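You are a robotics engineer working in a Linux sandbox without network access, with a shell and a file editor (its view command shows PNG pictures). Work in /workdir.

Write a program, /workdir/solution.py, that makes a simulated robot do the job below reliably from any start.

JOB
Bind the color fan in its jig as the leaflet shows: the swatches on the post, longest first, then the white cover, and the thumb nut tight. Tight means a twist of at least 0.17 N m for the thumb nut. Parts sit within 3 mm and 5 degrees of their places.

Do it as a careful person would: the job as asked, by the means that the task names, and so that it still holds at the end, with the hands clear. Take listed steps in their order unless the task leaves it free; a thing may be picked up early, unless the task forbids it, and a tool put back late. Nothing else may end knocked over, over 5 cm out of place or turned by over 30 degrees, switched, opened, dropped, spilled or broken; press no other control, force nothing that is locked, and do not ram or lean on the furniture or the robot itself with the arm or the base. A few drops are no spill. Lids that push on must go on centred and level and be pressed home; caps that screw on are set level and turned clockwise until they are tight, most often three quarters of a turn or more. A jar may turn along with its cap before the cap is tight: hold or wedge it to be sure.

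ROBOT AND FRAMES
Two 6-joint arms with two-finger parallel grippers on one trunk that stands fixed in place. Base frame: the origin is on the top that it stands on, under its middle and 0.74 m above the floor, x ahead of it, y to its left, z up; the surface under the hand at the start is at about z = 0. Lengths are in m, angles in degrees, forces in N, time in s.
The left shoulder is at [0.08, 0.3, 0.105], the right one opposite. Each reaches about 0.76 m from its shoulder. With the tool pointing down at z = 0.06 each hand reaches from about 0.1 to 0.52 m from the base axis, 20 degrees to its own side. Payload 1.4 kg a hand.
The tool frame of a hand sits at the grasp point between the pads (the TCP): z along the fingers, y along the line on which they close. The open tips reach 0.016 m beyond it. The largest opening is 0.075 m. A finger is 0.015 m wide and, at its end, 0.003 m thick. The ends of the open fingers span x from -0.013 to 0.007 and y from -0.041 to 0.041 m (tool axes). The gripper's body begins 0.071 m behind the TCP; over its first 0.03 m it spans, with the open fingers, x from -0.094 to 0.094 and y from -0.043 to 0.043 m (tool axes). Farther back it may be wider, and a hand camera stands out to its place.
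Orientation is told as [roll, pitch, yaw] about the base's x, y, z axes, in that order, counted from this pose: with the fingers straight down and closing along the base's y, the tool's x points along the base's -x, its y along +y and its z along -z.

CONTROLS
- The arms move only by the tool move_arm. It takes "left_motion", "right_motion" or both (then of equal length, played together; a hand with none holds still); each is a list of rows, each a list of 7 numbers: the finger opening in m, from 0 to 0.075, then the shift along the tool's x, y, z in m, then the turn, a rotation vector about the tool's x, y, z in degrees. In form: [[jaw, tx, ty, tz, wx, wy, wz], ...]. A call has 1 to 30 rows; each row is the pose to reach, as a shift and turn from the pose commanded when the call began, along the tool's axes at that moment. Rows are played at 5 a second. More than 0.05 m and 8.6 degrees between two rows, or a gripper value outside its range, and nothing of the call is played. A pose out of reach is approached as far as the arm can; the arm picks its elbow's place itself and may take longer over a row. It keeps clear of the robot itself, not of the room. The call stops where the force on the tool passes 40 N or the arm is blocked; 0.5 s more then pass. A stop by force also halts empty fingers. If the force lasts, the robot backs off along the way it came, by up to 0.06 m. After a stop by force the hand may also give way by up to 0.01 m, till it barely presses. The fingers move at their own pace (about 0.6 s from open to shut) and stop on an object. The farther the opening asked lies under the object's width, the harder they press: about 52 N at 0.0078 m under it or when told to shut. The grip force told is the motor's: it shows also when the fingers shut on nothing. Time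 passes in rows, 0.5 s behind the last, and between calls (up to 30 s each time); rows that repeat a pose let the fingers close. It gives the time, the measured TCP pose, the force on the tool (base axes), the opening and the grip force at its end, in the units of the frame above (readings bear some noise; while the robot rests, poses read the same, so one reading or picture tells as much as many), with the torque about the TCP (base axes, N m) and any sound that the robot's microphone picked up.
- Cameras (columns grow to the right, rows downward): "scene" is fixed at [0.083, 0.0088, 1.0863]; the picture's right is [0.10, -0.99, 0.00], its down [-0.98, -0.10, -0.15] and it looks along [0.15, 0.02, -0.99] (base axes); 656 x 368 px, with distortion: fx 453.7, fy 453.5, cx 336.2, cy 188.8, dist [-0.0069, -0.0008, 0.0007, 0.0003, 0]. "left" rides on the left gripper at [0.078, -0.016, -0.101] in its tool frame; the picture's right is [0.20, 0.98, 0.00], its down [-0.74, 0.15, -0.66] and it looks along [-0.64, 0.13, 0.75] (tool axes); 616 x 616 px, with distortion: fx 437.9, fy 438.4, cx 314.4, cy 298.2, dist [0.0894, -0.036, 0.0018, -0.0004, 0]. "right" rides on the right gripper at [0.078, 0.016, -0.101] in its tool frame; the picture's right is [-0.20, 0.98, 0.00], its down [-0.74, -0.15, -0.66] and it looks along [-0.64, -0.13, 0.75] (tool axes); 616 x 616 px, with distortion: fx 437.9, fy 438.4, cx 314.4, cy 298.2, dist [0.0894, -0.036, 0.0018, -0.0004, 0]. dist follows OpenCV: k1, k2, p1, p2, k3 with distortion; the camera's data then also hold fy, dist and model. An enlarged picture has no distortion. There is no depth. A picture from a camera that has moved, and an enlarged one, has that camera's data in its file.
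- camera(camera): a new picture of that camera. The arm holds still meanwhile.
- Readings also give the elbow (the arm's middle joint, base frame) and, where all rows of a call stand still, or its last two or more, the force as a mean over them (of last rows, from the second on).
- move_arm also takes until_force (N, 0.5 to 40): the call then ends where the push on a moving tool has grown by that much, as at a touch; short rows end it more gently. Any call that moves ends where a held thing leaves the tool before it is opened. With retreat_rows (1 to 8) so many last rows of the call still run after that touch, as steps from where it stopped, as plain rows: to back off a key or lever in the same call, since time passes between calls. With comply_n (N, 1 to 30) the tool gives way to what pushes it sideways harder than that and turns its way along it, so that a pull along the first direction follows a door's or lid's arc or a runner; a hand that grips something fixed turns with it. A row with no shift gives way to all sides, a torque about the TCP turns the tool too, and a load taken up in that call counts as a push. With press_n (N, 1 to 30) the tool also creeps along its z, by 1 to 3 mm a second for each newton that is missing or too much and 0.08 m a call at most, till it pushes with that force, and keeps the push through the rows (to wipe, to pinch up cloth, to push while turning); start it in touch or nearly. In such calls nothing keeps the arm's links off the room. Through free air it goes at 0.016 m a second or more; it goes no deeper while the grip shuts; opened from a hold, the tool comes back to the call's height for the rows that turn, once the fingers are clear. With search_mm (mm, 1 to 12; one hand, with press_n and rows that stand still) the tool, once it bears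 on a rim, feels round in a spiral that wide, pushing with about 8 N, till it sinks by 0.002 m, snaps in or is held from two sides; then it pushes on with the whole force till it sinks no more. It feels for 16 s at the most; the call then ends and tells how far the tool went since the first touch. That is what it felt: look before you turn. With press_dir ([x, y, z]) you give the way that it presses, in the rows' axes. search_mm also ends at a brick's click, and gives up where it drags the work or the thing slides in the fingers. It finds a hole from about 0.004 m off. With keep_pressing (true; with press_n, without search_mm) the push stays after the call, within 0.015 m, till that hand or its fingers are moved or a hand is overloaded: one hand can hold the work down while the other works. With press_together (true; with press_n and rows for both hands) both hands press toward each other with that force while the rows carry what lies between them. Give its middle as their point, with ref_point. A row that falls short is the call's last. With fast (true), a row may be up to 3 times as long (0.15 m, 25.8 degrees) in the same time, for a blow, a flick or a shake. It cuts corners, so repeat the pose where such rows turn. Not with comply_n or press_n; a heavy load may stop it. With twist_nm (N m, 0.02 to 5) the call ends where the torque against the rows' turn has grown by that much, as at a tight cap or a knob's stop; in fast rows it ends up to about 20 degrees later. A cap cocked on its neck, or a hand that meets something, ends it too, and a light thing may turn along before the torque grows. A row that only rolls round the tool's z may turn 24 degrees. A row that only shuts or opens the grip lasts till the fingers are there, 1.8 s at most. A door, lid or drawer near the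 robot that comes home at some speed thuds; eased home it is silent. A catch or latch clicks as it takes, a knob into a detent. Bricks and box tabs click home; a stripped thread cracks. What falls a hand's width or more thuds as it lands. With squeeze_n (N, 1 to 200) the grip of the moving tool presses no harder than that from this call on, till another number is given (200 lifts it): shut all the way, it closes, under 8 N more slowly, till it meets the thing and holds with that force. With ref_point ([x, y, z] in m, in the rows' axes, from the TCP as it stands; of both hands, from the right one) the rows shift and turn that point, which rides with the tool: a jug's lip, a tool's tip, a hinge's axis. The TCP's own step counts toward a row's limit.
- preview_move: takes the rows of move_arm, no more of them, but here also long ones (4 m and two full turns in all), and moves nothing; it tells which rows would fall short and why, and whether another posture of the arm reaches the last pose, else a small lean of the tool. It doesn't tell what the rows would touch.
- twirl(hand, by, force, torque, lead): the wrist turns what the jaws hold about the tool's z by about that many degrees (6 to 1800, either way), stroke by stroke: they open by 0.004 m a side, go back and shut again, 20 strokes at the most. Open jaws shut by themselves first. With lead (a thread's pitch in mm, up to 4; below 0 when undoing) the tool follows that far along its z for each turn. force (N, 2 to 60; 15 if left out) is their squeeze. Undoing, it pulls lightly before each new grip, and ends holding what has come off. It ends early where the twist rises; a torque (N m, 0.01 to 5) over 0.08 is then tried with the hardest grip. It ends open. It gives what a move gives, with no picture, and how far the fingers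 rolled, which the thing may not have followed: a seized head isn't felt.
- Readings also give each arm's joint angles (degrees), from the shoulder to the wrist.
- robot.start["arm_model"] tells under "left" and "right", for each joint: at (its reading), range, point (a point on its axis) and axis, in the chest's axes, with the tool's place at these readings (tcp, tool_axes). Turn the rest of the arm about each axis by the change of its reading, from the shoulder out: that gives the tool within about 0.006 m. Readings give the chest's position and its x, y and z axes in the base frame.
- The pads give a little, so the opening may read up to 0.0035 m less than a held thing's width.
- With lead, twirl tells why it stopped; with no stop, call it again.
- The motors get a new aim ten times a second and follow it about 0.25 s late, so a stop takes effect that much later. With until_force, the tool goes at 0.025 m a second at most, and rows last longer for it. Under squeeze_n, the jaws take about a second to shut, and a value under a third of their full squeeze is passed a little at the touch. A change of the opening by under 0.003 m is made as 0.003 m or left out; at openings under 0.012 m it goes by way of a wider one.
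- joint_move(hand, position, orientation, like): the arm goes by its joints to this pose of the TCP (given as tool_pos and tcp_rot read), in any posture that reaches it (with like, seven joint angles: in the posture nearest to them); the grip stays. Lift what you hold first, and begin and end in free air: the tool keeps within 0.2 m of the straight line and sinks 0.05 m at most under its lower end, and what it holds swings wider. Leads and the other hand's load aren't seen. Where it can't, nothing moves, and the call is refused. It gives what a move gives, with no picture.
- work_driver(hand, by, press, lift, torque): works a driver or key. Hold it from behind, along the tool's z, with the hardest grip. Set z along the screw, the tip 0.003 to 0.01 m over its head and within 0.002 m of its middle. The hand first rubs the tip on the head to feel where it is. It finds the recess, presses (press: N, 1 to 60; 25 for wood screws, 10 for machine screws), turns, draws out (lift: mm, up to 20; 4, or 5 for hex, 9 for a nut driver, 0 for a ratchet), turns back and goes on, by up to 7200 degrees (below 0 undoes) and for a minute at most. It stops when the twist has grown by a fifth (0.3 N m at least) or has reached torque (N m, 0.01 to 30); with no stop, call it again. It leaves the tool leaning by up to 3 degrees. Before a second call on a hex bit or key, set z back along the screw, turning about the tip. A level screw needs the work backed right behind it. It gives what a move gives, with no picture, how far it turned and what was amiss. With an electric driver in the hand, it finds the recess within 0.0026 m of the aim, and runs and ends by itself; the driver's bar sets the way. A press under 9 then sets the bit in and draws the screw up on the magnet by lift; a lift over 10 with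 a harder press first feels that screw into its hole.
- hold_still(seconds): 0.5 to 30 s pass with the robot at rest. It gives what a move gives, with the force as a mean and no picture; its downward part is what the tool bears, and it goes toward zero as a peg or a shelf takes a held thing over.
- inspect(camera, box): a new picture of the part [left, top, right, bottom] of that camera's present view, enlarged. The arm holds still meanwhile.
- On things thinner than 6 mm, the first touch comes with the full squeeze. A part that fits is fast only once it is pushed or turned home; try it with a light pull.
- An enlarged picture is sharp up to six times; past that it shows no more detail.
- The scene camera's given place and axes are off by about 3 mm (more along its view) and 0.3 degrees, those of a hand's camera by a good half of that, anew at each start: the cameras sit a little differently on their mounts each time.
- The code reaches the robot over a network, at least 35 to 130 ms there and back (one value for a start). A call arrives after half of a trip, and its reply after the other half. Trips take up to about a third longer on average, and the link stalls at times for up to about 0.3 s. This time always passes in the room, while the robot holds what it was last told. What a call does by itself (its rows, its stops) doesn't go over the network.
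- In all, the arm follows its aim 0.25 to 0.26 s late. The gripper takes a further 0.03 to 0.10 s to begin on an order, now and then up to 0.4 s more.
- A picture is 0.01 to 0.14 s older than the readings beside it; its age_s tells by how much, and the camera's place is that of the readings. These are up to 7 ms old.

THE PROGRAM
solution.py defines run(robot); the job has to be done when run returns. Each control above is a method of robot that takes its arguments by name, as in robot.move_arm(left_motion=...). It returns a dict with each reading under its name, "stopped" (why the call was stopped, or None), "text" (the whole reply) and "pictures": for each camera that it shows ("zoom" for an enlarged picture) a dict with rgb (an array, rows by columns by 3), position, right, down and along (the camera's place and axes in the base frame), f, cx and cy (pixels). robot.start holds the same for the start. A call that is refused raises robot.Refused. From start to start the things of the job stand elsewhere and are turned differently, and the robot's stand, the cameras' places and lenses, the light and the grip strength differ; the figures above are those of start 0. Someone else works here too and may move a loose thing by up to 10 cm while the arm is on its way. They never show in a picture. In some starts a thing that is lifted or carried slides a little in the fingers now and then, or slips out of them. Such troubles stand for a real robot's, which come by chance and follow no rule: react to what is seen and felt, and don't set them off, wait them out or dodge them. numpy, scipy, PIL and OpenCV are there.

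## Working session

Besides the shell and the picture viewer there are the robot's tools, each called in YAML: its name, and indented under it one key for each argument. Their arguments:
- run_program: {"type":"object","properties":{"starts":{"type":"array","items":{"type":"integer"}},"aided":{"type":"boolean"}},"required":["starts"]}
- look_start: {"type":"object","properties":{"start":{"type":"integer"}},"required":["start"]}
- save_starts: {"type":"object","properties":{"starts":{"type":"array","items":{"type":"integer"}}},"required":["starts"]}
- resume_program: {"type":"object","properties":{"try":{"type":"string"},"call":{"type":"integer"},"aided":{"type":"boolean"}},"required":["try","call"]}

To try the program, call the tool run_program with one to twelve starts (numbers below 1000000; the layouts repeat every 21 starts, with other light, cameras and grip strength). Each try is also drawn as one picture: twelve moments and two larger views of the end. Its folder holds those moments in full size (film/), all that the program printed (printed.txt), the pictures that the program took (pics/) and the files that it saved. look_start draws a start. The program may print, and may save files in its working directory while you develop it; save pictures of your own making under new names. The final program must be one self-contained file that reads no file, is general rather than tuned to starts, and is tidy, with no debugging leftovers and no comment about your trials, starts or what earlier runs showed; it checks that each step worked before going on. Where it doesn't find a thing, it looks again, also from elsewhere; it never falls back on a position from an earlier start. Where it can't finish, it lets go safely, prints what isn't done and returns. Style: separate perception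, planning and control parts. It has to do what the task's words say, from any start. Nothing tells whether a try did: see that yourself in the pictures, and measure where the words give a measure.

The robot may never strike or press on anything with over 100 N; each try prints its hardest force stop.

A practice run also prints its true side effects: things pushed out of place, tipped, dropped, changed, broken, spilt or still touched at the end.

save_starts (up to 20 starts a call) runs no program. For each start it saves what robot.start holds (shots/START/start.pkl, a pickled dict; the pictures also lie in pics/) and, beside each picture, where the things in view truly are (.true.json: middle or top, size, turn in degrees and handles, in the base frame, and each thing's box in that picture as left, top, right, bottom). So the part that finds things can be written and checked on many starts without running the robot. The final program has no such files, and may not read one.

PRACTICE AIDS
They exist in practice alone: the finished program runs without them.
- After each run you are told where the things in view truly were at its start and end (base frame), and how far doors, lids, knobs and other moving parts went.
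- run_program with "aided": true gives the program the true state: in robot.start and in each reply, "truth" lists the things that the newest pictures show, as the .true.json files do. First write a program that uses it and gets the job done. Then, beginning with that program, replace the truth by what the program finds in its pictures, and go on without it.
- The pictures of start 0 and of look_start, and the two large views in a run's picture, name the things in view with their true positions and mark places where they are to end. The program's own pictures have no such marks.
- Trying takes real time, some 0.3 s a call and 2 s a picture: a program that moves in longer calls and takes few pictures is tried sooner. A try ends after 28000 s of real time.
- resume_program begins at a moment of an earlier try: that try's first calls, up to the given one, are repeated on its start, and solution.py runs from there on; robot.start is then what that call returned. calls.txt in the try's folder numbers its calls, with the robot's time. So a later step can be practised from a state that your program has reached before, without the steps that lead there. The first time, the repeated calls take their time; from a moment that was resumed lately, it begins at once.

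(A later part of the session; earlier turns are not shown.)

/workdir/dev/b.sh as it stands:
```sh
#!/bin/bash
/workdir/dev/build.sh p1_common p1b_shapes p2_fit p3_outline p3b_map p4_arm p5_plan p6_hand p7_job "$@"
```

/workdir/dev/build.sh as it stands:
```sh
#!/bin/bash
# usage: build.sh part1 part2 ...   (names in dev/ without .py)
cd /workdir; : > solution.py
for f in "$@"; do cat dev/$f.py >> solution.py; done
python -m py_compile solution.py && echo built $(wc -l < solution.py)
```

run_program:
  starts: [304,330,331,332,333,334,335,336,337,338,339,340]

```text
start 304: the program ran to its end; ended at 519 s after 361 calls; force stops 0; side effects: none; picture: runs/056_start304/film.png
truly, at the start (base frame, m): red swatch middle [0.395, -0.403, 0.014], turned -116.0 degrees; orange swatch middle [0.407, 0.09, 0.014], turned -115.0 degrees; yellow swatch middle [0.284, 0.149, 0.014], turned -115.0 degrees; green swatch middle [0.457, -0.433, 0.014], turned -116.0 degrees; blue swatch middle [0.345, 0.12, 0.014], turned -115.0 degrees; fan front cover middle [0.334, -0.374, 0.014], turned -116.0 degrees; thumb nut middle [0.157, 0.034, 0.008], turned 174.0 degrees; drying rest middle [0.395, -0.403, 0.006], turned -116.0 degrees; fan back cover middle [0.318, -0.15, 0.028], turned -90.0 degrees; drying rest middle [0.345, 0.12, 0.006], turned -115.0 degrees; fan leaflet middle [0.604, -0.069, 0.133], turned -83.0 degrees
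truly, at the end (base frame, m): red swatch middle [0.318, -0.143, 0.016], turned -90.0 degrees; orange swatch middle [0.318, -0.136, 0.02], turned -90.0 degrees; yellow swatch middle [0.318, -0.129, 0.024], turned -90.0 degrees; green swatch middle [0.318, -0.122, 0.028], turned -90.0 degrees; blue swatch middle [0.318, -0.115, 0.032], turned -90.0 degrees; fan front cover middle [0.318, -0.108, 0.036], turned -90.0 degrees; thumb nut middle [0.318, -0.075, 0.045], turned 165.0 degrees; drying rest middle [0.395, -0.403, 0.006], turned -116.0 degrees; fan back cover middle [0.318, -0.15, 0.028], turned -90.0 degrees
 SEATED True thumb nut [  0.17   0.60  -0.30 |  0.58 -0.18 -0.04] p115 0.88 br 18/18 ho 16/24 si 50/54 t=509
The fan is bound and its nut is tight.
real time 804

start 330: the program ran to its end; ended at 620 s after 434 calls; force stops 0; side effects: none; picture: runs/056_start330/film.png
truly, at the start (base frame, m): red swatch middle [0.24, -0.419, 0.014], turned -96.0 degrees; orange swatch middle [0.311, 0.089, 0.014], turned -85.0 degrees; yellow swatch middle [0.176, 0.078, 0.014], turned -85.0 degrees; green swatch middle [0.308, -0.426, 0.014], turned -96.0 degrees; blue swatch middle [0.243, 0.084, 0.014], turned -85.0 degrees; fan front cover middle [0.172, -0.413, 0.014], turned -96.0 degrees; thumb nut middle [0.42, -0.126, 0.008], turned -72.0 degrees; drying rest middle [0.24, -0.419, 0.006], turned -96.0 degrees; drying rest middle [0.243, 0.084, 0.006], turned -85.0 degrees; fan back cover middle [0.318, -0.15, 0.028], turned -90.0 degrees
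truly, at the end (base frame, m): red swatch middle [0.318, -0.143, 0.016], turned -90.0 degrees; orange swatch middle [0.318, -0.136, 0.02], turned -90.0 degrees; yellow swatch middle [0.318, -0.129, 0.024], turned -90.0 degrees; green swatch middle [0.318, -0.122, 0.028], turned -90.0 degrees; blue swatch middle [0.318, -0.115, 0.032], turned -90.0 degrees; fan front cover middle [0.318, -0.108, 0.036], turned -90.0 degrees; thumb nut middle [0.318, -0.075, 0.045], turned -99.0 degrees; drying rest middle [0.24, -0.419, 0.006], turned -96.0 degrees; fan back cover middle [0.318, -0.15, 0.028], turned -90.0 degrees
 SEATED True thumb nut [  0.06   0.42  -0.65 |  0.16 -0.41  0.15] p139 0.91 br 19/19 ho 19/24 si 50/54 t=610
The fan is bound and its nut is tight.
real time 909

start 331: the program ran to its end; ended at 613 s after 411 calls; force stops 0; side effects: none; picture: runs/056_start331/film.png
truly, at the start (base frame, m): red swatch middle [0.251, -0.411, 0.014], turned -102.0 degrees; orange swatch middle [0.452, 0.134, 0.014], turned -85.0 degrees; yellow swatch middle [0.317, 0.121, 0.014], turned -85.0 degrees; green swatch middle [0.317, -0.425, 0.014], turned -102.0 degrees; blue swatch middle [0.385, 0.128, 0.014], turned -85.0 degrees; fan front cover middle [0.184, -0.396, 0.014], turned -102.0 degrees; thumb nut middle [0.175, -0.147, 0.008], turned -32.0 degrees; drying rest middle [0.251, -0.411, 0.006], turned -102.0 degrees; drying rest middle [0.385, 0.128, 0.006], turned -85.0 degrees; fan back cover middle [0.268, -0.15, 0.028], turned -90.0 degrees; fan leaflet middle [0.496, -0.189, 0.133], turned -94.0 degrees
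truly, at the end (base frame, m): red swatch middle [0.268, -0.143, 0.016], turned -90.0 degrees; orange swatch middle [0.268, -0.136, 0.02], turned -90.0 degrees; yellow swatch middle [0.268, -0.129, 0.024], turned -90.0 degrees; green swatch middle [0.268, -0.122, 0.028], turned -90.0 degrees; blue swatch middle [0.268, -0.115, 0.032], turned -90.0 degrees; fan front cover middle [0.268, -0.108, 0.036], turned -90.0 degrees; thumb nut middle [0.268, -0.075, 0.045], turned 27.0 degrees; drying rest middle [0.251, -0.411, 0.006], turned -102.0 degrees; fan back cover middle [0.268, -0.15, 0.028], turned -90.0 degrees
 SEATED True thumb nut [ -0.16   0.21  -0.74 |  0.17 -0.36  0.01] p132 0.88 br 18/18 ho 15/24 si 59/63 t=603
The fan is bound and its nut is tight.
real time 923

start 332: the program ran to its end; ended at 679 s after 430 calls; force stops 0; side effects: none; picture: runs/056_start332/film.png
truly, at the start (base frame, m): red swatch middle [0.323, -0.363, 0.014], turned -84.0 degrees; orange swatch middle [0.465, 0.118, 0.014], turned -123.0 degrees; yellow swatch middle [0.35, 0.191, 0.014], turned -123.0 degrees; green swatch middle [0.39, -0.355, 0.014], turned -84.0 degrees; blue swatch middle [0.407, 0.154, 0.014], turned -123.0 degrees; fan front cover middle [0.255, -0.37, 0.014], turned -84.0 degrees; thumb nut middle [0.393, -0.246, 0.008], turned -73.0 degrees; drying rest middle [0.323, -0.363, 0.006], turned -84.0 degrees; drying rest middle [0.407, 0.154, 0.006], turned -123.0 degrees; fan leaflet middle [0.571, -0.214, 0.133], turned -82.0 degrees; fan back cover middle [0.318, -0.1, 0.028], turned -90.0 degrees
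truly, at the end (base frame, m): red swatch middle [0.318, -0.093, 0.016], turned -90.0 degrees; orange swatch middle [0.318, -0.086, 0.02], turned -90.0 degrees; yellow swatch middle [0.318, -0.079, 0.024], turned -90.0 degrees; green swatch middle [0.318, -0.072, 0.028], turned -90.0 degrees; blue swatch middle [0.318, -0.065, 0.032], turned -90.0 degrees; fan front cover middle [0.318, -0.058, 0.036], turned -90.0 degrees; thumb nut middle [0.318, -0.025, 0.045], turned -66.0 degrees; drying rest middle [0.323, -0.363, 0.006], turned -84.0 degrees
 SEATED True thumb nut [  0.16   0.08  -0.53 |  0.17 -0.16 -0.07] p127 0.92 br 19/19 ho 19/24 si 59/63 t=669
The fan is bound and its nut is tight.
real time 1010

start 333: the program ran to its end; ended at 496 s after 372 calls; force stops 0; side effects: none; picture: runs/056_start333/film.png
truly, at the start (base frame, m): red swatch middle [0.657, -0.455, 0.014], turned -36.0 degrees; orange swatch middle [0.23, -0.04, 0.014], turned -26.0 degrees; yellow swatch middle [0.169, -0.162, 0.014], turned -26.0 degrees; green swatch middle [0.697, -0.4, 0.014], turned -36.0 degrees; blue swatch middle [0.199, -0.101, 0.014], turned -26.0 degrees; fan front cover middle [0.617, -0.51, 0.014], turned -36.0 degrees; thumb nut middle [0.315, -0.159, 0.008], turned 64.0 degrees; fan leaflet middle [0.662, -0.058, 0.133], turned -59.0 degrees
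truly, at the end (base frame, m): red swatch middle [0.467, -0.23, 0.016], turned -45.0 degrees; orange swatch middle [0.462, -0.224, 0.02], turned -45.0 degrees; yellow swatch middle [0.457, -0.22, 0.024], turned -45.0 degrees; green swatch middle [0.452, -0.215, 0.028], turned -45.0 degrees; blue swatch middle [0.447, -0.21, 0.032], turned -45.0 degrees; fan front cover middle [0.443, -0.205, 0.036], turned -45.0 degrees; thumb nut middle [0.419, -0.181, 0.045], turned 121.0 degrees; drying rest middle [0.199, -0.101, 0.006], turned -26.0 degrees
 SEATED True thumb nut [ -0.71   0.52  -0.94 | -0.10 -0.34  0.11] p120 0.94 br 18/18 ho 21/24 si 60/63 t=487
The fan is bound and its nut is tight.
real time 795

start 334: the program ran to its end; ended at 525 s after 377 calls; force stops 0; side effects: none; picture: runs/056_start334/film.png
truly, at the start (base frame, m): red swatch middle [0.342, -0.428, 0.014], turned -71.0 degrees; orange swatch middle [0.311, 0.122, 0.014], turned -96.0 degrees; yellow swatch middle [0.176, 0.136, 0.014], turned -96.0 degrees; green swatch middle [0.406, -0.406, 0.014], turned -71.0 degrees; blue swatch middle [0.244, 0.129, 0.014], turned -96.0 degrees; fan front cover middle [0.277, -0.449, 0.014], turned -71.0 degrees; thumb nut middle [0.25, -0.157, 0.008], turned -53.0 degrees; drying rest middle [0.342, -0.428, 0.006], turned -71.0 degrees; fan back cover middle [0.318, -0.15, 0.028], turned -90.0 degrees; drying rest middle [0.244, 0.129, 0.006], turned -96.0 degrees; fan leaflet middle [0.589, -0.076, 0.133], turned -76.0 degrees
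truly, at the end (base frame, m): red swatch middle [0.318, -0.143, 0.016], turned -91.0 degrees; orange swatch middle [0.318, -0.136, 0.02], turned -90.0 degrees; yellow swatch middle [0.318, -0.129, 0.024], turned -91.0 degrees; green swatch middle [0.318, -0.122, 0.028], turned -90.0 degrees; blue swatch middle [0.318, -0.115, 0.032], turned -90.0 degrees; fan front cover middle [0.318, -0.108, 0.036], turned -90.0 degrees; thumb nut middle [0.318, -0.075, 0.045], turned -102.0 degrees; drying rest middle [0.342, -0.427, 0.006], turned -71.0 degrees; drying rest middle [0.244, 0.129, 0.006], turned -96.0 degrees
 SEATED True thumb nut [  0.16   0.18  -0.46 | -0.31 -0.33  0.21] p122 0.92 br 18/18 ho 19/24 si 60/63 t=515
The fan is bound and its nut is tight.
real time 799

start 335: the program ran to its end; ended at 556 s after 376 calls; force stops 0; side effects: none; picture: runs/056_start335/film.png
truly, at the start (base frame, m): red swatch middle [0.255, -0.393, 0.014], turned -76.0 degrees; orange swatch middle [0.352, 0.069, 0.014], turned -79.0 degrees; yellow swatch middle [0.218, 0.044, 0.014], turned -79.0 degrees; green swatch middle [0.321, -0.377, 0.014], turned -76.0 degrees; blue swatch middle [0.285, 0.057, 0.014], turned -79.0 degrees; fan front cover middle [0.189, -0.41, 0.014], turned -76.0 degrees; thumb nut middle [0.203, -0.235, 0.008], turned 51.0 degrees; drying rest middle [0.255, -0.393, 0.006], turned -76.0 degrees; drying rest middle [0.285, 0.057, 0.006], turned -79.0 degrees
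truly, at the end (base frame, m): red swatch middle [0.318, -0.143, 0.016], turned -90.0 degrees; orange swatch middle [0.318, -0.136, 0.02], turned -90.0 degrees; yellow swatch middle [0.318, -0.129, 0.024], turned -90.0 degrees; green swatch middle [0.318, -0.122, 0.028], turned -90.0 degrees; blue swatch middle [0.318, -0.115, 0.032], turned -90.0 degrees; fan front cover middle [0.318, -0.108, 0.036], turned -90.0 degrees; thumb nut middle [0.318, -0.075, 0.045], turned 88.0 degrees; drying rest middle [0.255, -0.393, 0.006], turned -76.0 degrees; fan back cover middle [0.318, -0.15, 0.028], turned -90.0 degrees
 SEATED True thumb nut [ -0.51   0.23  -1.17 |  0.17 -0.29  0.03] p116 0.88 br 18/18 ho 13/24 si 61/63 t=546
The fan is bound and its nut is tight.
real time 849

start 336: the program ran to its end; ended at 635 s after 412 calls; force stops 0; side effects: none; picture: runs/056_start336/film.png
truly, at the start (base frame, m): red swatch middle [0.441, -0.379, 0.014], turned -95.0 degrees; orange swatch middle [0.342, 0.127, 0.014], turned -81.0 degrees; yellow swatch middle [0.207, 0.106, 0.014], turned -81.0 degrees; green swatch middle [0.509, -0.385, 0.014], turned -95.0 degrees; blue swatch middle [0.274, 0.116, 0.014], turned -81.0 degrees; fan front cover middle [0.374, -0.373, 0.014], turned -95.0 degrees; thumb nut middle [0.456, -0.057, 0.008], turned 171.0 degrees; drying rest middle [0.441, -0.379, 0.006], turned -95.0 degrees; fan back cover middle [0.318, -0.1, 0.028], turned -90.0 degrees; drying rest middle [0.274, 0.116, 0.006], turned -81.0 degrees; fan leaflet middle [0.602, -0.032, 0.133], turned -93.0 degrees
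truly, at the end (base frame, m): red swatch middle [0.318, -0.092, 0.016], turned -90.0 degrees; orange swatch middle [0.318, -0.085, 0.02], turned -90.0 degrees; yellow swatch middle [0.318, -0.078, 0.024], turned -90.0 degrees; green swatch middle [0.318, -0.071, 0.028], turned -90.0 degrees; blue swatch middle [0.318, -0.064, 0.032], turned -90.0 degrees; fan front cover middle [0.318, -0.057, 0.036], turned -90.0 degrees; thumb nut middle [0.318, -0.025, 0.045], turned 107.0 degrees; drying rest middle [0.442, -0.379, 0.006], turned -95.0 degrees; drying rest middle [0.274, 0.116, 0.006], turned -81.0 degrees
 SEATED True thumb nut [ -0.63  -0.16  -0.43 | -0.07 -0.53 -0.20] p125 0.94 br 19/19 ho 21/24 si 60/63 t=626
The fan is bound and its nut is tight.
real time 1003

start 337: the program ran to its end; ended at 686 s after 454 calls; force stops 0; side effects: none; picture: runs/056_start337/film.png
truly, at the start (base frame, m): red swatch middle [0.301, -0.375, 0.014], turned -92.0 degrees; orange swatch middle [0.438, 0.213, 0.014], turned -60.0 degrees; yellow swatch middle [0.321, 0.144, 0.014], turned -60.0 degrees; green swatch middle [0.369, -0.377, 0.014], turned -92.0 degrees; blue swatch middle [0.38, 0.178, 0.014], turned -60.0 degrees; fan front cover middle [0.233, -0.373, 0.014], turned -92.0 degrees; thumb nut middle [0.132, -0.003, 0.008], turned -165.0 degrees; drying rest middle [0.38, 0.178, 0.006], turned -60.0 degrees; drying rest middle [0.301, -0.375, 0.006], turned -92.0 degrees; fan leaflet middle [0.585, -0.186, 0.133], turned -103.0 degrees; fan back cover middle [0.318, -0.1, 0.028], turned -90.0 degrees
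truly, at the end (base frame, m): red swatch middle [0.318, -0.093, 0.016], turned -90.0 degrees; orange swatch middle [0.318, -0.086, 0.02], turned -90.0 degrees; yellow swatch middle [0.318, -0.079, 0.024], turned -90.0 degrees; green swatch middle [0.318, -0.072, 0.028], turned -90.0 degrees; blue swatch middle [0.318, -0.065, 0.032], turned -90.0 degrees; fan front cover middle [0.318, -0.058, 0.036], turned -90.0 degrees; thumb nut middle [0.318, -0.025, 0.045], turned -133.0 degrees; drying rest middle [0.301, -0.375, 0.006], turned -92.0 degrees
 SEATED True thumb nut [ -0.04   0.32  -0.57 |  0.08 -0.20 -0.11] p144 0.93 br 19/19 ho 20/24 si 60/63 t=676
The fan is bound and its nut is tight.
real time 970

start 338: the program ran to its end; ended at 544 s after 384 calls; force stops 0; side effects: none; picture: runs/056_start338/film.png
truly, at the start (base frame, m): red swatch middle [0.224, -0.334, 0.014], turned -111.0 degrees; orange swatch middle [0.313, 0.153, 0.014], turned -94.0 degrees; yellow swatch middle [0.178, 0.162, 0.014], turned -94.0 degrees; green swatch middle [0.288, -0.358, 0.014], turned -111.0 degrees; blue swatch middle [0.245, 0.158, 0.014], turned -94.0 degrees; fan front cover middle [0.161, -0.31, 0.014], turned -111.0 degrees; thumb nut middle [0.459, -0.017, 0.008], turned 5.0 degrees; drying rest middle [0.224, -0.334, 0.006], turned -111.0 degrees; drying rest middle [0.245, 0.158, 0.006], turned -94.0 degrees; fan back cover middle [0.318, -0.1, 0.028], turned -90.0 degrees; fan leaflet middle [0.616, -0.053, 0.133], turned -98.0 degrees
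truly, at the end (base frame, m): red swatch middle [0.318, -0.093, 0.016], turned -90.0 degrees; orange swatch middle [0.318, -0.086, 0.02], turned -90.0 degrees; yellow swatch middle [0.318, -0.079, 0.024], turned -90.0 degrees; green swatch middle [0.318, -0.072, 0.028], turned -90.0 degrees; blue swatch middle [0.318, -0.065, 0.032], turned -90.0 degrees; fan front cover middle [0.318, -0.058, 0.036], turned -89.0 degrees; thumb nut middle [0.318, -0.025, 0.045], turned -163.0 degrees; drying rest middle [0.224, -0.334, 0.006], turned -111.0 degrees; drying rest middle [0.245, 0.158, 0.006], turned -94.0 degrees
 SEATED True thumb nut [  0.24   0.16  -0.27 |  0.07 -0.25 -0.26] p121 0.94 br 18/18 ho 22/24 si 59/63 t=534
The fan is bound and its nut is tight.
real time 844

start 339: the program ran to its end; ended at 561 s after 368 calls; force stops 0; side effects: none; picture: runs/056_start339/film.png
truly, at the start (base frame, m): red swatch middle [0.368, -0.379, 0.014], turned -115.0 degrees; orange swatch middle [0.288, 0.171, 0.014], turned -82.0 degrees; yellow swatch middle [0.153, 0.152, 0.014], turned -82.0 degrees; green swatch middle [0.43, -0.408, 0.014], turned -115.0 degrees; blue swatch middle [0.221, 0.162, 0.014], turned -82.0 degrees; fan front cover middle [0.307, -0.35, 0.014], turned -115.0 degrees; thumb nut middle [0.117, -0.472, 0.008], turned -3.0 degrees; drying rest middle [0.368, -0.379, 0.006], turned -115.0 degrees; drying rest middle [0.221, 0.162, 0.006], turned -82.0 degrees; fan back cover middle [0.268, -0.1, 0.028], turned -90.0 degrees; fan leaflet middle [0.548, 0.012, 0.133], turned -77.0 degrees
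truly, at the end (base frame, m): red swatch middle [0.268, -0.093, 0.016], turned -90.0 degrees; orange swatch middle [0.268, -0.087, 0.02], turned -90.0 degrees; yellow swatch middle [0.268, -0.079, 0.024], turned -90.0 degrees; green swatch middle [0.268, -0.072, 0.028], turned -90.0 degrees; blue swatch middle [0.268, -0.065, 0.032], turned -90.0 degrees; fan front cover middle [0.268, -0.058, 0.036], turned -90.0 degrees; thumb nut middle [0.268, -0.025, 0.045], turned -176.0 degrees; drying rest middle [0.368, -0.379, 0.006], turned -115.0 degrees; drying rest middle [0.221, 0.162, 0.006], turned -82.0 degrees
 SEATED True thumb nut [  0.12   0.25  -0.48 | -0.05 -0.26 -0.06] p113 0.95 br 19/19 ho 21/24 si 61/63 t=551
The fan is bound and its nut is tight.
real time 869

start 340: the program ran to its end; ended at 537 s after 364 calls; force stops 0; side effects: none; picture: runs/056_start340/film.png
truly, at the start (base frame, m): red swatch middle [0.296, -0.379, 0.014], turned -92.0 degrees; orange swatch middle [0.219, 0.166, 0.014], turned -60.0 degrees; yellow swatch middle [0.101, 0.099, 0.014], turned -60.0 degrees; green swatch middle [0.364, -0.382, 0.014], turned -92.0 degrees; blue swatch middle [0.16, 0.132, 0.014], turned -60.0 degrees; fan front cover middle [0.228, -0.377, 0.014], turned -92.0 degrees; thumb nut middle [0.115, -0.146, 0.008], turned -82.0 degrees; drying rest middle [0.296, -0.379, 0.006], turned -92.0 degrees; fan back cover middle [0.268, -0.1, 0.028], turned -90.0 degrees; fan leaflet middle [0.562, -0.035, 0.133], turned -103.0 degrees; drying rest middle [0.16, 0.132, 0.006], turned -60.0 degrees
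truly, at the end (base frame, m): red swatch middle [0.268, -0.093, 0.016], turned -90.0 degrees; orange swatch middle [0.268, -0.086, 0.02], turned -90.0 degrees; yellow swatch middle [0.268, -0.079, 0.024], turned -90.0 degrees; green swatch middle [0.268, -0.072, 0.028], turned -90.0 degrees; blue swatch middle [0.268, -0.065, 0.032], turned -90.0 degrees; fan front cover middle [0.268, -0.058, 0.036], turned -90.0 degrees; thumb nut middle [0.268, -0.025, 0.045], turned -2.0 degrees; drying rest middle [0.296, -0.379, 0.006], turned -92.0 degrees; drying rest middle [0.16, 0.132, 0.006], turned -60.0 degrees
 SEATED True thumb nut [  0.24   0.22  -0.36 | -0.09 -0.34 -0.05] p115 0.89 br 18/18 ho 16/24 si 59/63 t=527
The fan is bound and its nut is tight.
real time 836
```

```bash
cd /workdir; wc -l solution.py; diff -rq dev/bak56 dev --exclude='*' 2>/dev/null; for f in dev/p*_*.py; do cmp -s $f dev/bak56/$(basename $f) || echo "changed $f"; done; for d in runs/056_*; do echo "== $d $(grep STRAIN $d/log.txt | awk '{print $3}' | tr '\n' ' ')"; grep "^Trouble" $d/log.txt | cut -c1-140; done; cat dev/lf.py; python dev/lf.py 056
```

```text
2361 solution.py
== runs/056_start304 0.37 
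Trouble: the thumb nut has to be taken in another way.
== runs/056_start330 0.30 0.22 0.41 
== runs/056_start331 0.33 
== runs/056_start332 0.38 
Trouble: the orange swatch has to be taken in another way.
Trouble: the orange swatch is not where it was a moment ago.
Trouble: the orange swatch has to be taken in another way.
Trouble: stopped in row 6 (left hand): the held thing left the tool; the commanded pose is now the measured one.
Trouble: the thumb nut is not where it was a moment ago.
Trouble: the thumb nut is not where it was seen.
== runs/056_start333 0.36 
Trouble: the yellow swatch has to be taken in another way.
== runs/056_start334 0.36 
== runs/056_start335 0.34 
== runs/056_start336 0.36 
Trouble: the thumb nut is not where it was a moment ago.
Trouble: the thumb nut has to be taken in another way.
== runs/056_start337 0.15 0.27 0.38 
== runs/056_start338 0.39 
== runs/056_start339 0.36 
== runs/056_start340 0.38 
Trouble: the blue swatch has to be taken in another way.
# anaglyph of first and last film frame: ghosting shows what has moved
import cv2,glob,sys,numpy as np
ims=[]
for run in sys.argv[1:]:
    for d in sorted(glob.glob(f'/workdir/runs/{run}*')):
        F=sorted(glob.glob(d+'/film/*.png'))
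        if not F: continue
        a,b=[cv2.cvtColor(cv2.imread(f),cv2.COLOR_BGR2GRAY)[20:380] for f in (F[0],F[-1])]
        im=cv2.resize(np.dstack([b,b,a]),(400,225),interpolation=cv2.INTER_AREA); cv2.putText(im,d.split('/')[-1],(4,16),0,0.55,(0,255,255),2); ims.append(im)
while len(ims)%5: ims.append(ims[0]*0)
cv2.imwrite('/workdir/m.png',np.vstack([np.hstack(ims[i:i+5]) for i in range(0,len(ims),5)]))
```

View /workdir/m.png

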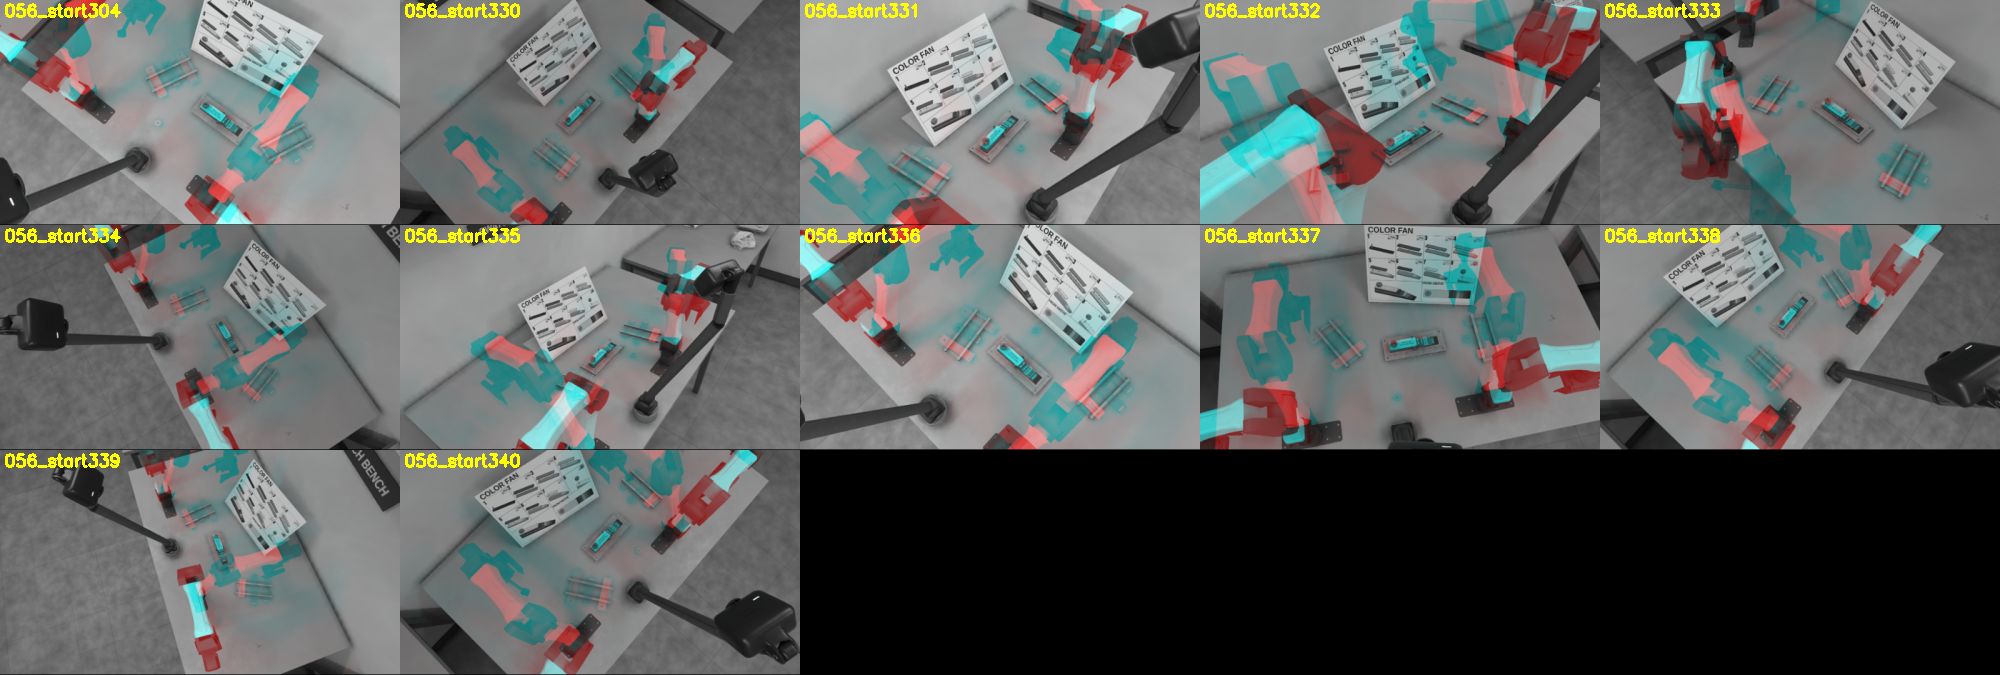

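```bash
cd /workdir; dev/b.sh; python -m py_compile solution.py; grep -n "open(\|pickle\|imwrite\|truth\|Spy\|traceback" solution.py; grep -n "print(" solution.py; python -m pyflakes solution.py 2>/dev/null; cp solution.py dev/final_057.py
```

```text
built 2238
2211:                print(f"Trouble: {trouble}.")
2234:        print(f"Giving up: {impasse}.")
2238:    print(f"Not done: {', '.join(missing)}." if missing else "The fan is bound and its nut is tight.")
```

run_program:
  starts: [341,342,343,344,345,346,347,348,349,350,351,352]

```text
start 341: the program ran to its end; ended at 597 s after 427 calls; force stops 0; side effects: none; picture: runs/057_start341/film.png
truly, at the start (base frame, m): red swatch middle [0.549, -0.39, 0.014], turned -75.0 degrees; orange swatch middle [0.21, 0.087, 0.014], turned -17.0 degrees; yellow swatch middle [0.17, -0.043, 0.014], turned -17.0 degrees; green swatch middle [0.615, -0.372, 0.014], turned -75.0 degrees; blue swatch middle [0.19, 0.022, 0.014], turned -17.0 degrees; fan front cover middle [0.484, -0.407, 0.014], turned -75.0 degrees; thumb nut middle [0.709, -0.21, 0.008], turned 130.0 degrees; fan leaflet middle [0.558, 0.007, 0.133], turned -41.0 degrees; drying rest middle [0.19, 0.022, 0.006], turned -17.0 degrees; drying rest middle [0.549, -0.39, 0.006], turned -75.0 degrees; fan back cover middle [0.402, -0.164, 0.028], turned -45.0 degrees
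truly, at the end (base frame, m): red swatch middle [0.396, -0.158, 0.016], turned -45.0 degrees; orange swatch middle [0.391, -0.154, 0.02], turned -45.0 degrees; yellow swatch middle [0.386, -0.149, 0.024], turned -45.0 degrees; green swatch middle [0.381, -0.144, 0.028], turned -45.0 degrees; blue swatch middle [0.376, -0.139, 0.032], turned -45.0 degrees; fan front cover middle [0.371, -0.134, 0.036], turned -45.0 degrees; thumb nut middle [0.348, -0.111, 0.045], turned 16.0 degrees
Trouble: stopped in row 6 (right hand): the held thing left the tool; the commanded pose is now the measured one.
Trouble: the thumb nut has to be taken in another way.
The fan is bound and its nut is tight.

start 342: the program ran to its end; ended at 530 s after 375 calls; force stops 0; side effects: none; picture: runs/057_start342/film.png
truly, at the start (base frame, m): red swatch middle [0.271, -0.443, 0.014], turned -93.0 degrees; orange swatch middle [0.298, 0.129, 0.014], turned -79.0 degrees; yellow swatch middle [0.165, 0.103, 0.014], turned -79.0 degrees; green swatch middle [0.339, -0.447, 0.014], turned -93.0 degrees; blue swatch middle [0.232, 0.116, 0.014], turned -79.0 degrees; fan front cover middle [0.203, -0.44, 0.014], turned -93.0 degrees; thumb nut middle [0.168, -0.145, 0.008], turned -26.0 degrees; drying rest middle [0.271, -0.443, 0.006], turned -93.0 degrees; drying rest middle [0.232, 0.116, 0.006], turned -79.0 degrees; fan back cover middle [0.318, -0.15, 0.028], turned -90.0 degrees
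truly, at the end (base frame, m): red swatch middle [0.318, -0.143, 0.016], turned -90.0 degrees; orange swatch middle [0.318, -0.136, 0.02], turned -90.0 degrees; yellow swatch middle [0.318, -0.129, 0.024], turned -90.0 degrees; green swatch middle [0.318, -0.122, 0.028], turned -90.0 degrees; blue swatch middle [0.318, -0.115, 0.032], turned -90.0 degrees; fan front cover middle [0.318, -0.108, 0.036], turned -89.0 degrees; thumb nut middle [0.318, -0.075, 0.045], turned 27.0 degrees; drying rest middle [0.271, -0.443, 0.006], turned -93.0 degrees; fan back cover middle [0.318, -0.15, 0.028], turned -90.0 degrees; drying rest middle [0.232, 0.116, 0.006], turned -79.0 degrees
The fan is bound and its nut is tight.

start 343: the program ran to its end; ended at 587 s after 431 calls; force stops 0; side effects: none; picture: runs/057_start343/film.png
truly, at the start (base frame, m): red swatch middle [0.371, -0.387, 0.014], turned -115.0 degrees; orange swatch middle [0.374, 0.151, 0.014], turned -115.0 degrees; yellow swatch middle [0.25, 0.208, 0.014], turned -115.0 degrees; green swatch middle [0.433, -0.416, 0.014], turned -115.0 degrees; blue swatch middle [0.312, 0.18, 0.014], turned -115.0 degrees; fan front cover middle [0.31, -0.358, 0.014], turned -115.0 degrees; thumb nut middle [0.236, 0.029, 0.008], turned 109.0 degrees; drying rest middle [0.371, -0.387, 0.006], turned -115.0 degrees; drying rest middle [0.312, 0.18, 0.006], turned -115.0 degrees; fan back cover middle [0.318, -0.1, 0.028], turned -90.0 degrees; fan leaflet middle [0.574, -0.023, 0.133], turned -80.0 degrees
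truly, at the end (base frame, m): red swatch middle [0.318, -0.093, 0.016], turned -90.0 degrees; orange swatch middle [0.318, -0.087, 0.02], turned -90.0 degrees; yellow swatch middle [0.318, -0.079, 0.024], turned -89.0 degrees; green swatch middle [0.318, -0.072, 0.028], turned -89.0 degrees; blue swatch middle [0.318, -0.065, 0.032], turned -90.0 degrees; fan front cover middle [0.318, -0.058, 0.036], turned -89.0 degrees; thumb nut middle [0.318, -0.025, 0.045], turned 97.0 degrees; drying rest middle [0.371, -0.387, 0.006], turned -115.0 degrees; drying rest middle [0.312, 0.18, 0.006], turned -115.0 degrees
The fan is bound and its nut is tight.

start 344: the program ran to its end; ended at 845 s after 602 calls; force stops 0; side effects: none; picture: runs/057_start344/film.png
truly, at the start (base frame, m): red swatch middle [0.224, -0.377, 0.014], turned -109.0 degrees; orange swatch middle [0.402, 0.151, 0.014], turned -70.0 degrees; yellow swatch middle [0.274, 0.105, 0.014], turned -70.0 degrees; green swatch middle [0.289, -0.399, 0.014], turned -109.0 degrees; blue swatch middle [0.338, 0.128, 0.014], turned -70.0 degrees; fan front cover middle [0.16, -0.355, 0.014], turned -109.0 degrees; thumb nut middle [0.392, -0.018, 0.008], turned -120.0 degrees; drying rest middle [0.224, -0.377, 0.006], turned -109.0 degrees; drying rest middle [0.338, 0.128, 0.006], turned -70.0 degrees; fan back cover middle [0.318, -0.15, 0.028], turned -90.0 degrees
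truly, at the end (base frame, m): red swatch middle [0.318, -0.143, 0.016], turned -90.0 degrees; orange swatch middle [0.318, -0.136, 0.02], turned -90.0 degrees; yellow swatch middle [0.318, -0.129, 0.024], turned -90.0 degrees; green swatch middle [0.318, -0.122, 0.028], turned -90.0 degrees; blue swatch middle [0.318, -0.115, 0.032], turned -90.0 degrees; fan front cover middle [0.318, -0.108, 0.036], turned -90.0 degrees; thumb nut middle [0.318, -0.075, 0.045], turned -131.0 degrees; drying rest middle [0.224, -0.377, 0.006], turned -109.0 degrees; fan back cover middle [0.318, -0.15, 0.028], turned -90.0 degrees
Trouble: the red swatch has to be taken in another way.
Trouble: stopped in row 6 (right hand): the held thing left the tool; the commanded pose is now the measured one.
Trouble: stopped in row 5 (left hand): the held thing left the tool; the commanded pose is now the measured one.
Trouble: the white cover has to be taken in another way.
Trouble: the hand does not get to the white cover.
The fan is bound and its nut is tight.

start 345: the program ran to its end; ended at 628 s after 481 calls; force stops 0; side effects: none; picture: runs/057_start345/film.png
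truly, at the start (base frame, m): red swatch middle [0.521, -0.362, 0.014], turned -60.0 degrees; orange swatch middle [0.236, 0.081, 0.014], turned -50.0 degrees; yellow swatch middle [0.131, -0.005, 0.014], turned -50.0 degrees; green swatch middle [0.58, -0.328, 0.014], turned -60.0 degrees; blue swatch middle [0.184, 0.038, 0.014], turned -50.0 degrees; fan front cover middle [0.462, -0.396, 0.014], turned -60.0 degrees; thumb nut middle [0.333, -0.008, 0.008], turned 31.0 degrees; fan back cover middle [0.402, -0.164, 0.028], turned -45.0 degrees; drying rest middle [0.521, -0.362, 0.006], turned -60.0 degrees; fan leaflet middle [0.587, 0.049, 0.133], turned -39.0 degrees; drying rest middle [0.184, 0.038, 0.006], turned -50.0 degrees
truly, at the end (base frame, m): red swatch middle [0.397, -0.159, 0.016], turned -45.0 degrees; orange swatch middle [0.392, -0.154, 0.02], turned -45.0 degrees; yellow swatch middle [0.387, -0.149, 0.024], turned -45.0 degrees; green swatch middle [0.382, -0.144, 0.028], turned -45.0 degrees; blue swatch middle [0.377, -0.139, 0.032], turned -45.0 degrees; fan front cover middle [0.372, -0.134, 0.036], turned -45.0 degrees; thumb nut middle [0.349, -0.111, 0.045], turned -25.0 degrees
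Trouble: the blue swatch has to be taken in another way.
Trouble: the thumb nut is not seen on its seat.
The fan is bound and its nut is tight.

start 346: the program ran to its end; ended at 556 s after 362 calls; force stops 0; side effects: none; picture: runs/057_start346/film.png
truly, at the start (base frame, m): red swatch middle [0.395, -0.403, 0.014], turned -116.0 degrees; orange swatch middle [0.407, 0.09, 0.014], turned -115.0 degrees; yellow swatch middle [0.284, 0.149, 0.014], turned -115.0 degrees; green swatch middle [0.457, -0.433, 0.014], turned -116.0 degrees; blue swatch middle [0.345, 0.12, 0.014], turned -115.0 degrees; fan front cover middle [0.334, -0.374, 0.014], turned -116.0 degrees; thumb nut middle [0.157, 0.034, 0.008], turned 174.0 degrees; drying rest middle [0.395, -0.403, 0.006], turned -116.0 degrees; fan back cover middle [0.318, -0.15, 0.028], turned -90.0 degrees; drying rest middle [0.345, 0.12, 0.006], turned -115.0 degrees; fan leaflet middle [0.604, -0.069, 0.133], turned -83.0 degrees
truly, at the end (base frame, m): red swatch middle [0.318, -0.143, 0.016], turned -90.0 degrees; orange swatch middle [0.318, -0.136, 0.02], turned -90.0 degrees; yellow swatch middle [0.318, -0.129, 0.024], turned -90.0 degrees; green swatch middle [0.318, -0.122, 0.028], turned -90.0 degrees; blue swatch middle [0.318, -0.115, 0.032], turned -90.0 degrees; fan front cover middle [0.318, -0.108, 0.036], turned -90.0 degrees; thumb nut middle [0.318, -0.075, 0.045], turned -138.0 degrees; drying rest middle [0.395, -0.403, 0.006], turned -116.0 degrees; fan back cover middle [0.318, -0.15, 0.028], turned -90.0 degrees
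The fan is bound and its nut is tight.

start 347: the program ran to its end; ended at 578 s after 429 calls; force stops 0; side effects: none; picture: runs/057_start347/film.png
truly, at the start (base frame, m): red swatch middle [0.578, -0.51, 0.014], turned -77.0 degrees; orange swatch middle [0.299, -0.032, 0.014], turned -69.0 degrees; yellow swatch middle [0.172, -0.081, 0.014], turned -69.0 degrees; green swatch middle [0.644, -0.495, 0.014], turned -77.0 degrees; blue swatch middle [0.236, -0.057, 0.014], turned -69.0 degrees; fan front cover middle [0.511, -0.525, 0.014], turned -77.0 degrees; thumb nut middle [0.429, -0.07, 0.008], turned -70.0 degrees; drying rest middle [0.236, -0.057, 0.006], turned -69.0 degrees; drying rest middle [0.578, -0.51, 0.006], turned -77.0 degrees; fan leaflet middle [0.665, -0.05, 0.133], turned -34.0 degrees
truly, at the end (base frame, m): red swatch middle [0.467, -0.23, 0.016], turned -45.0 degrees; orange swatch middle [0.463, -0.225, 0.02], turned -45.0 degrees; yellow swatch middle [0.458, -0.22, 0.024], turned -45.0 degrees; green swatch middle [0.453, -0.215, 0.028], turned -45.0 degrees; blue swatch middle [0.447, -0.21, 0.032], turned -45.0 degrees; fan front cover middle [0.442, -0.205, 0.036], turned -45.0 degrees; thumb nut middle [0.419, -0.181, 0.045], turned -117.0 degrees
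Trouble: stopped in row 5 (right hand): the held thing left the tool; the commanded pose is now the measured one.
Trouble: the hand does not get to the red swatch.
The fan is bound and its nut is tight.

start 348: the program ran to its end; ended at 554 s after 395 calls; force stops 0; side effects: none; picture: runs/057_start348/film.png
truly, at the start (base frame, m): red swatch middle [0.247, -0.358, 0.014], turned -81.0 degrees; orange swatch middle [0.324, 0.136, 0.014], turned -82.0 degrees; yellow swatch middle [0.189, 0.117, 0.014], turned -82.0 degrees; green swatch middle [0.314, -0.348, 0.014], turned -81.0 degrees; blue swatch middle [0.256, 0.127, 0.014], turned -82.0 degrees; fan front cover middle [0.18, -0.368, 0.014], turned -81.0 degrees; thumb nut middle [0.386, 0.018, 0.008], turned -57.0 degrees; drying rest middle [0.247, -0.358, 0.006], turned -81.0 degrees; fan leaflet middle [0.563, -0.118, 0.133], turned -89.0 degrees; drying rest middle [0.256, 0.127, 0.006], turned -82.0 degrees; fan back cover middle [0.268, -0.1, 0.028], turned -90.0 degrees
truly, at the end (base frame, m): red swatch middle [0.268, -0.093, 0.016], turned -90.0 degrees; orange swatch middle [0.268, -0.086, 0.02], turned -91.0 degrees; yellow swatch middle [0.268, -0.079, 0.024], turned -90.0 degrees; green swatch middle [0.268, -0.072, 0.028], turned -90.0 degrees; blue swatch middle [0.268, -0.065, 0.032], turned -90.0 degrees; fan front cover middle [0.268, -0.058, 0.036], turned -91.0 degrees; thumb nut middle [0.268, -0.025, 0.045], turned -99.0 degrees; drying rest middle [0.247, -0.358, 0.006], turned -81.0 degrees; drying rest middle [0.256, 0.127, 0.006], turned -82.0 degrees
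The fan is bound and its nut is tight.

start 349: the program ran to its end; ended at 525 s after 360 calls; force stops 0; side effects: none; picture: runs/057_start349/film.png
truly, at the start (base frame, m): red swatch middle [0.337, -0.355, 0.014], turned -103.0 degrees; orange swatch middle [0.344, 0.159, 0.014], turned -99.0 degrees; yellow swatch middle [0.209, 0.179, 0.014], turned -99.0 degrees; green swatch middle [0.404, -0.37, 0.014], turned -103.0 degrees; blue swatch middle [0.277, 0.169, 0.014], turned -99.0 degrees; fan front cover middle [0.271, -0.34, 0.014], turned -103.0 degrees; thumb nut middle [0.423, -0.241, 0.008], turned -114.0 degrees; drying rest middle [0.337, -0.355, 0.006], turned -103.0 degrees; drying rest middle [0.277, 0.169, 0.006], turned -99.0 degrees; fan back cover middle [0.318, -0.1, 0.028], turned -90.0 degrees; fan leaflet middle [0.602, -0.148, 0.133], turned -77.0 degrees
truly, at the end (base frame, m): red swatch middle [0.318, -0.093, 0.016], turned -90.0 degrees; orange swatch middle [0.318, -0.086, 0.02], turned -90.0 degrees; yellow swatch middle [0.318, -0.079, 0.024], turned -90.0 degrees; green swatch middle [0.318, -0.072, 0.028], turned -90.0 degrees; blue swatch middle [0.318, -0.065, 0.032], turned -90.0 degrees; fan front cover middle [0.318, -0.058, 0.036], turned -90.0 degrees; thumb nut middle [0.318, -0.025, 0.045], turned -3.0 degrees; drying rest middle [0.337, -0.355, 0.006], turned -103.0 degrees; drying rest middle [0.277, 0.169, 0.006], turned -99.0 degrees; fan back cover middle [0.318, -0.1, 0.028], turned -90.0 degrees
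Trouble: the blue swatch has to be taken in another way.
The fan is bound and its nut is tight.

start 350: the program ran to its end; ended at 570 s after 380 calls; force stops 0; side effects: none; picture: runs/057_start350/film.png
truly, at the start (base frame, m): red swatch middle [0.349, -0.381, 0.014], turned -108.0 degrees; orange swatch middle [0.414, 0.091, 0.014], turned -120.0 degrees; yellow swatch middle [0.297, 0.159, 0.014], turned -120.0 degrees; green swatch middle [0.413, -0.402, 0.014], turned -108.0 degrees; blue swatch middle [0.355, 0.125, 0.014], turned -120.0 degrees; fan front cover middle [0.284, -0.36, 0.014], turned -108.0 degrees; thumb nut middle [0.165, -0.204, 0.008], turned -27.0 degrees; drying rest middle [0.349, -0.381, 0.006], turned -108.0 degrees; drying rest middle [0.355, 0.125, 0.006], turned -120.0 degrees; fan back cover middle [0.318, -0.1, 0.028], turned -90.0 degrees; fan leaflet middle [0.608, -0.126, 0.133], turned -93.0 degrees
truly, at the end (base frame, m): red swatch middle [0.318, -0.093, 0.016], turned -90.0 degrees; orange swatch middle [0.318, -0.086, 0.02], turned -90.0 degrees; yellow swatch middle [0.318, -0.079, 0.024], turned -89.0 degrees; green swatch middle [0.318, -0.072, 0.028], turned -89.0 degrees; blue swatch middle [0.318, -0.065, 0.032], turned -89.0 degrees; fan front cover middle [0.318, -0.058, 0.036], turned -89.0 degrees; thumb nut middle [0.318, -0.025, 0.045], turned -19.0 degrees; drying rest middle [0.349, -0.381, 0.006], turned -108.0 degrees
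Trouble: the thumb nut has to be taken in another way.
The fan is bound and its nut is tight.

start 351: the program ran to its end; ended at 593 s after 410 calls; force stops 0; side effects: none; picture: runs/057_start351/film.png
truly, at the start (base frame, m): red swatch middle [0.24, -0.419, 0.014], turned -96.0 degrees; orange swatch middle [0.311, 0.089, 0.014], turned -85.0 degrees; yellow swatch middle [0.176, 0.078, 0.014], turned -85.0 degrees; green swatch middle [0.308, -0.426, 0.014], turned -96.0 degrees; blue swatch middle [0.243, 0.084, 0.014], turned -85.0 degrees; fan front cover middle [0.172, -0.413, 0.014], turned -96.0 degrees; thumb nut middle [0.42, -0.126, 0.008], turned -72.0 degrees; drying rest middle [0.24, -0.419, 0.006], turned -96.0 degrees; drying rest middle [0.243, 0.084, 0.006], turned -85.0 degrees; fan back cover middle [0.318, -0.15, 0.028], turned -90.0 degrees
truly, at the end (base frame, m): red swatch middle [0.318, -0.143, 0.016], turned -90.0 degrees; orange swatch middle [0.318, -0.136, 0.02], turned -90.0 degrees; yellow swatch middle [0.318, -0.129, 0.024], turned -90.0 degrees; green swatch middle [0.318, -0.122, 0.028], turned -90.0 degrees; blue swatch middle [0.318, -0.115, 0.032], turned -90.0 degrees; fan front cover middle [0.318, -0.108, 0.036], turned -90.0 degrees; thumb nut middle [0.318, -0.075, 0.045], turned 112.0 degrees; drying rest middle [0.24, -0.42, 0.006], turned -96.0 degrees; fan back cover middle [0.318, -0.15, 0.028], turned -90.0 degrees
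Trouble: stopped in row 5 (right hand): the held thing left the tool; the commanded pose is now the measured one.
Trouble: stopped in row 4 (right hand): the held thing left the tool; the commanded pose is now the measured one.
Trouble: stopped in row 5 (right hand): the held thing left the tool; the commanded pose is now the measured one.
The fan is bound and its nut is tight.

start 352: the program ran to its end; ended at 540 s after 365 calls; force stops 0; side effects: none; picture: runs/057_start352/film.png
truly, at the start (base frame, m): red swatch middle [0.251, -0.411, 0.014], turned -102.0 degrees; orange swatch middle [0.452, 0.134, 0.014], turned -85.0 degrees; yellow swatch middle [0.317, 0.121, 0.014], turned -85.0 degrees; green swatch middle [0.317, -0.425, 0.014], turned -102.0 degrees; blue swatch middle [0.385, 0.128, 0.014], turned -85.0 degrees; fan front cover middle [0.184, -0.396, 0.014], turned -102.0 degrees; thumb nut middle [0.175, -0.147, 0.008], turned -32.0 degrees; drying rest middle [0.251, -0.411, 0.006], turned -102.0 degrees; drying rest middle [0.385, 0.128, 0.006], turned -85.0 degrees; fan back cover middle [0.268, -0.15, 0.028], turned -90.0 degrees; fan leaflet middle [0.496, -0.189, 0.133], turned -94.0 degrees
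truly, at the end (base frame, m): red swatch middle [0.268, -0.143, 0.016], turned -90.0 degrees; orange swatch middle [0.268, -0.136, 0.02], turned -90.0 degrees; yellow swatch middle [0.268, -0.129, 0.024], turned -90.0 degrees; green swatch middle [0.268, -0.122, 0.028], turned -90.0 degrees; blue swatch middle [0.268, -0.115, 0.032], turned -90.0 degrees; fan front cover middle [0.268, -0.108, 0.036], turned -90.0 degrees; thumb nut middle [0.268, -0.075, 0.045], turned 42.0 degrees; drying rest middle [0.251, -0.411, 0.006], turned -102.0 degrees; fan back cover middle [0.268, -0.15, 0.028], turned -90.0 degrees
The fan is bound and its nut is tight.
```

```bash
cd /workdir; python dev/lf.py 057; grep -c "left the tool" runs/057_*/printed.txt; grep -h -i "force" runs/057_*/printed.txt | head; tail -45 runs/057_start345/calls.txt | cut -c1-110 | tr '\n' ';'
```

```text
runs/057_start341/printed.txt:1
runs/057_start342/printed.txt:0
runs/057_start343/printed.txt:0
runs/057_start344/printed.txt:2
runs/057_start345/printed.txt:0
runs/057_start346/printed.txt:0
runs/057_start347/printed.txt:1
runs/057_start348/printed.txt:0
runs/057_start349/printed.txt:0
runs/057_start350/printed.txt:0
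runs/057_start351/printed.txt:3
runs/057_start352/printed.txt:0
437 584.0 s camera;438 585.4 s inspect;439 587.6 s move_arm;440 587.7 s camera;441 589.5 s move_arm;442 589.5 s camera;443 590.8 s move_arm;444 590.8 s camera;445 592.2 s move_arm;446 592.2 s camera;447 593.1 s move_arm;448 593.2 s camera;449 595.8 s move_arm;450 597.2 s move_arm;451 597.2 s camera;452 598.2 s move_arm;453 598.3 s camera;454 599.3 s move_arm;455 599.3 s camera;456 600.8 s move_arm;457 600.8 s camera;458 601.9 s move_arm;459 602.8 s move_arm;460 604.1 s move_arm;461 605.5 s move_arm;462 605.5 s camera;463 606.7 s move_arm;464 606.8 s camera;465 607.9 s move_arm;466 608.0 s camera;467 609.4 s move_arm;468 609.4 s camera;469 609.5 s inspect;470 610.7 s move_arm;471 611.9 s move_arm;472 613.0 s move_arm;473 614.2 s move_arm;474 615.0 s move_arm;475 616.3 s move_arm;476 618.1 s move_arm;477 619.0 s move_arm;478 619.1 s camera;479 620.4 s move_arm;480 627.0 s move_arm;481 628.3 s move_arm;
```

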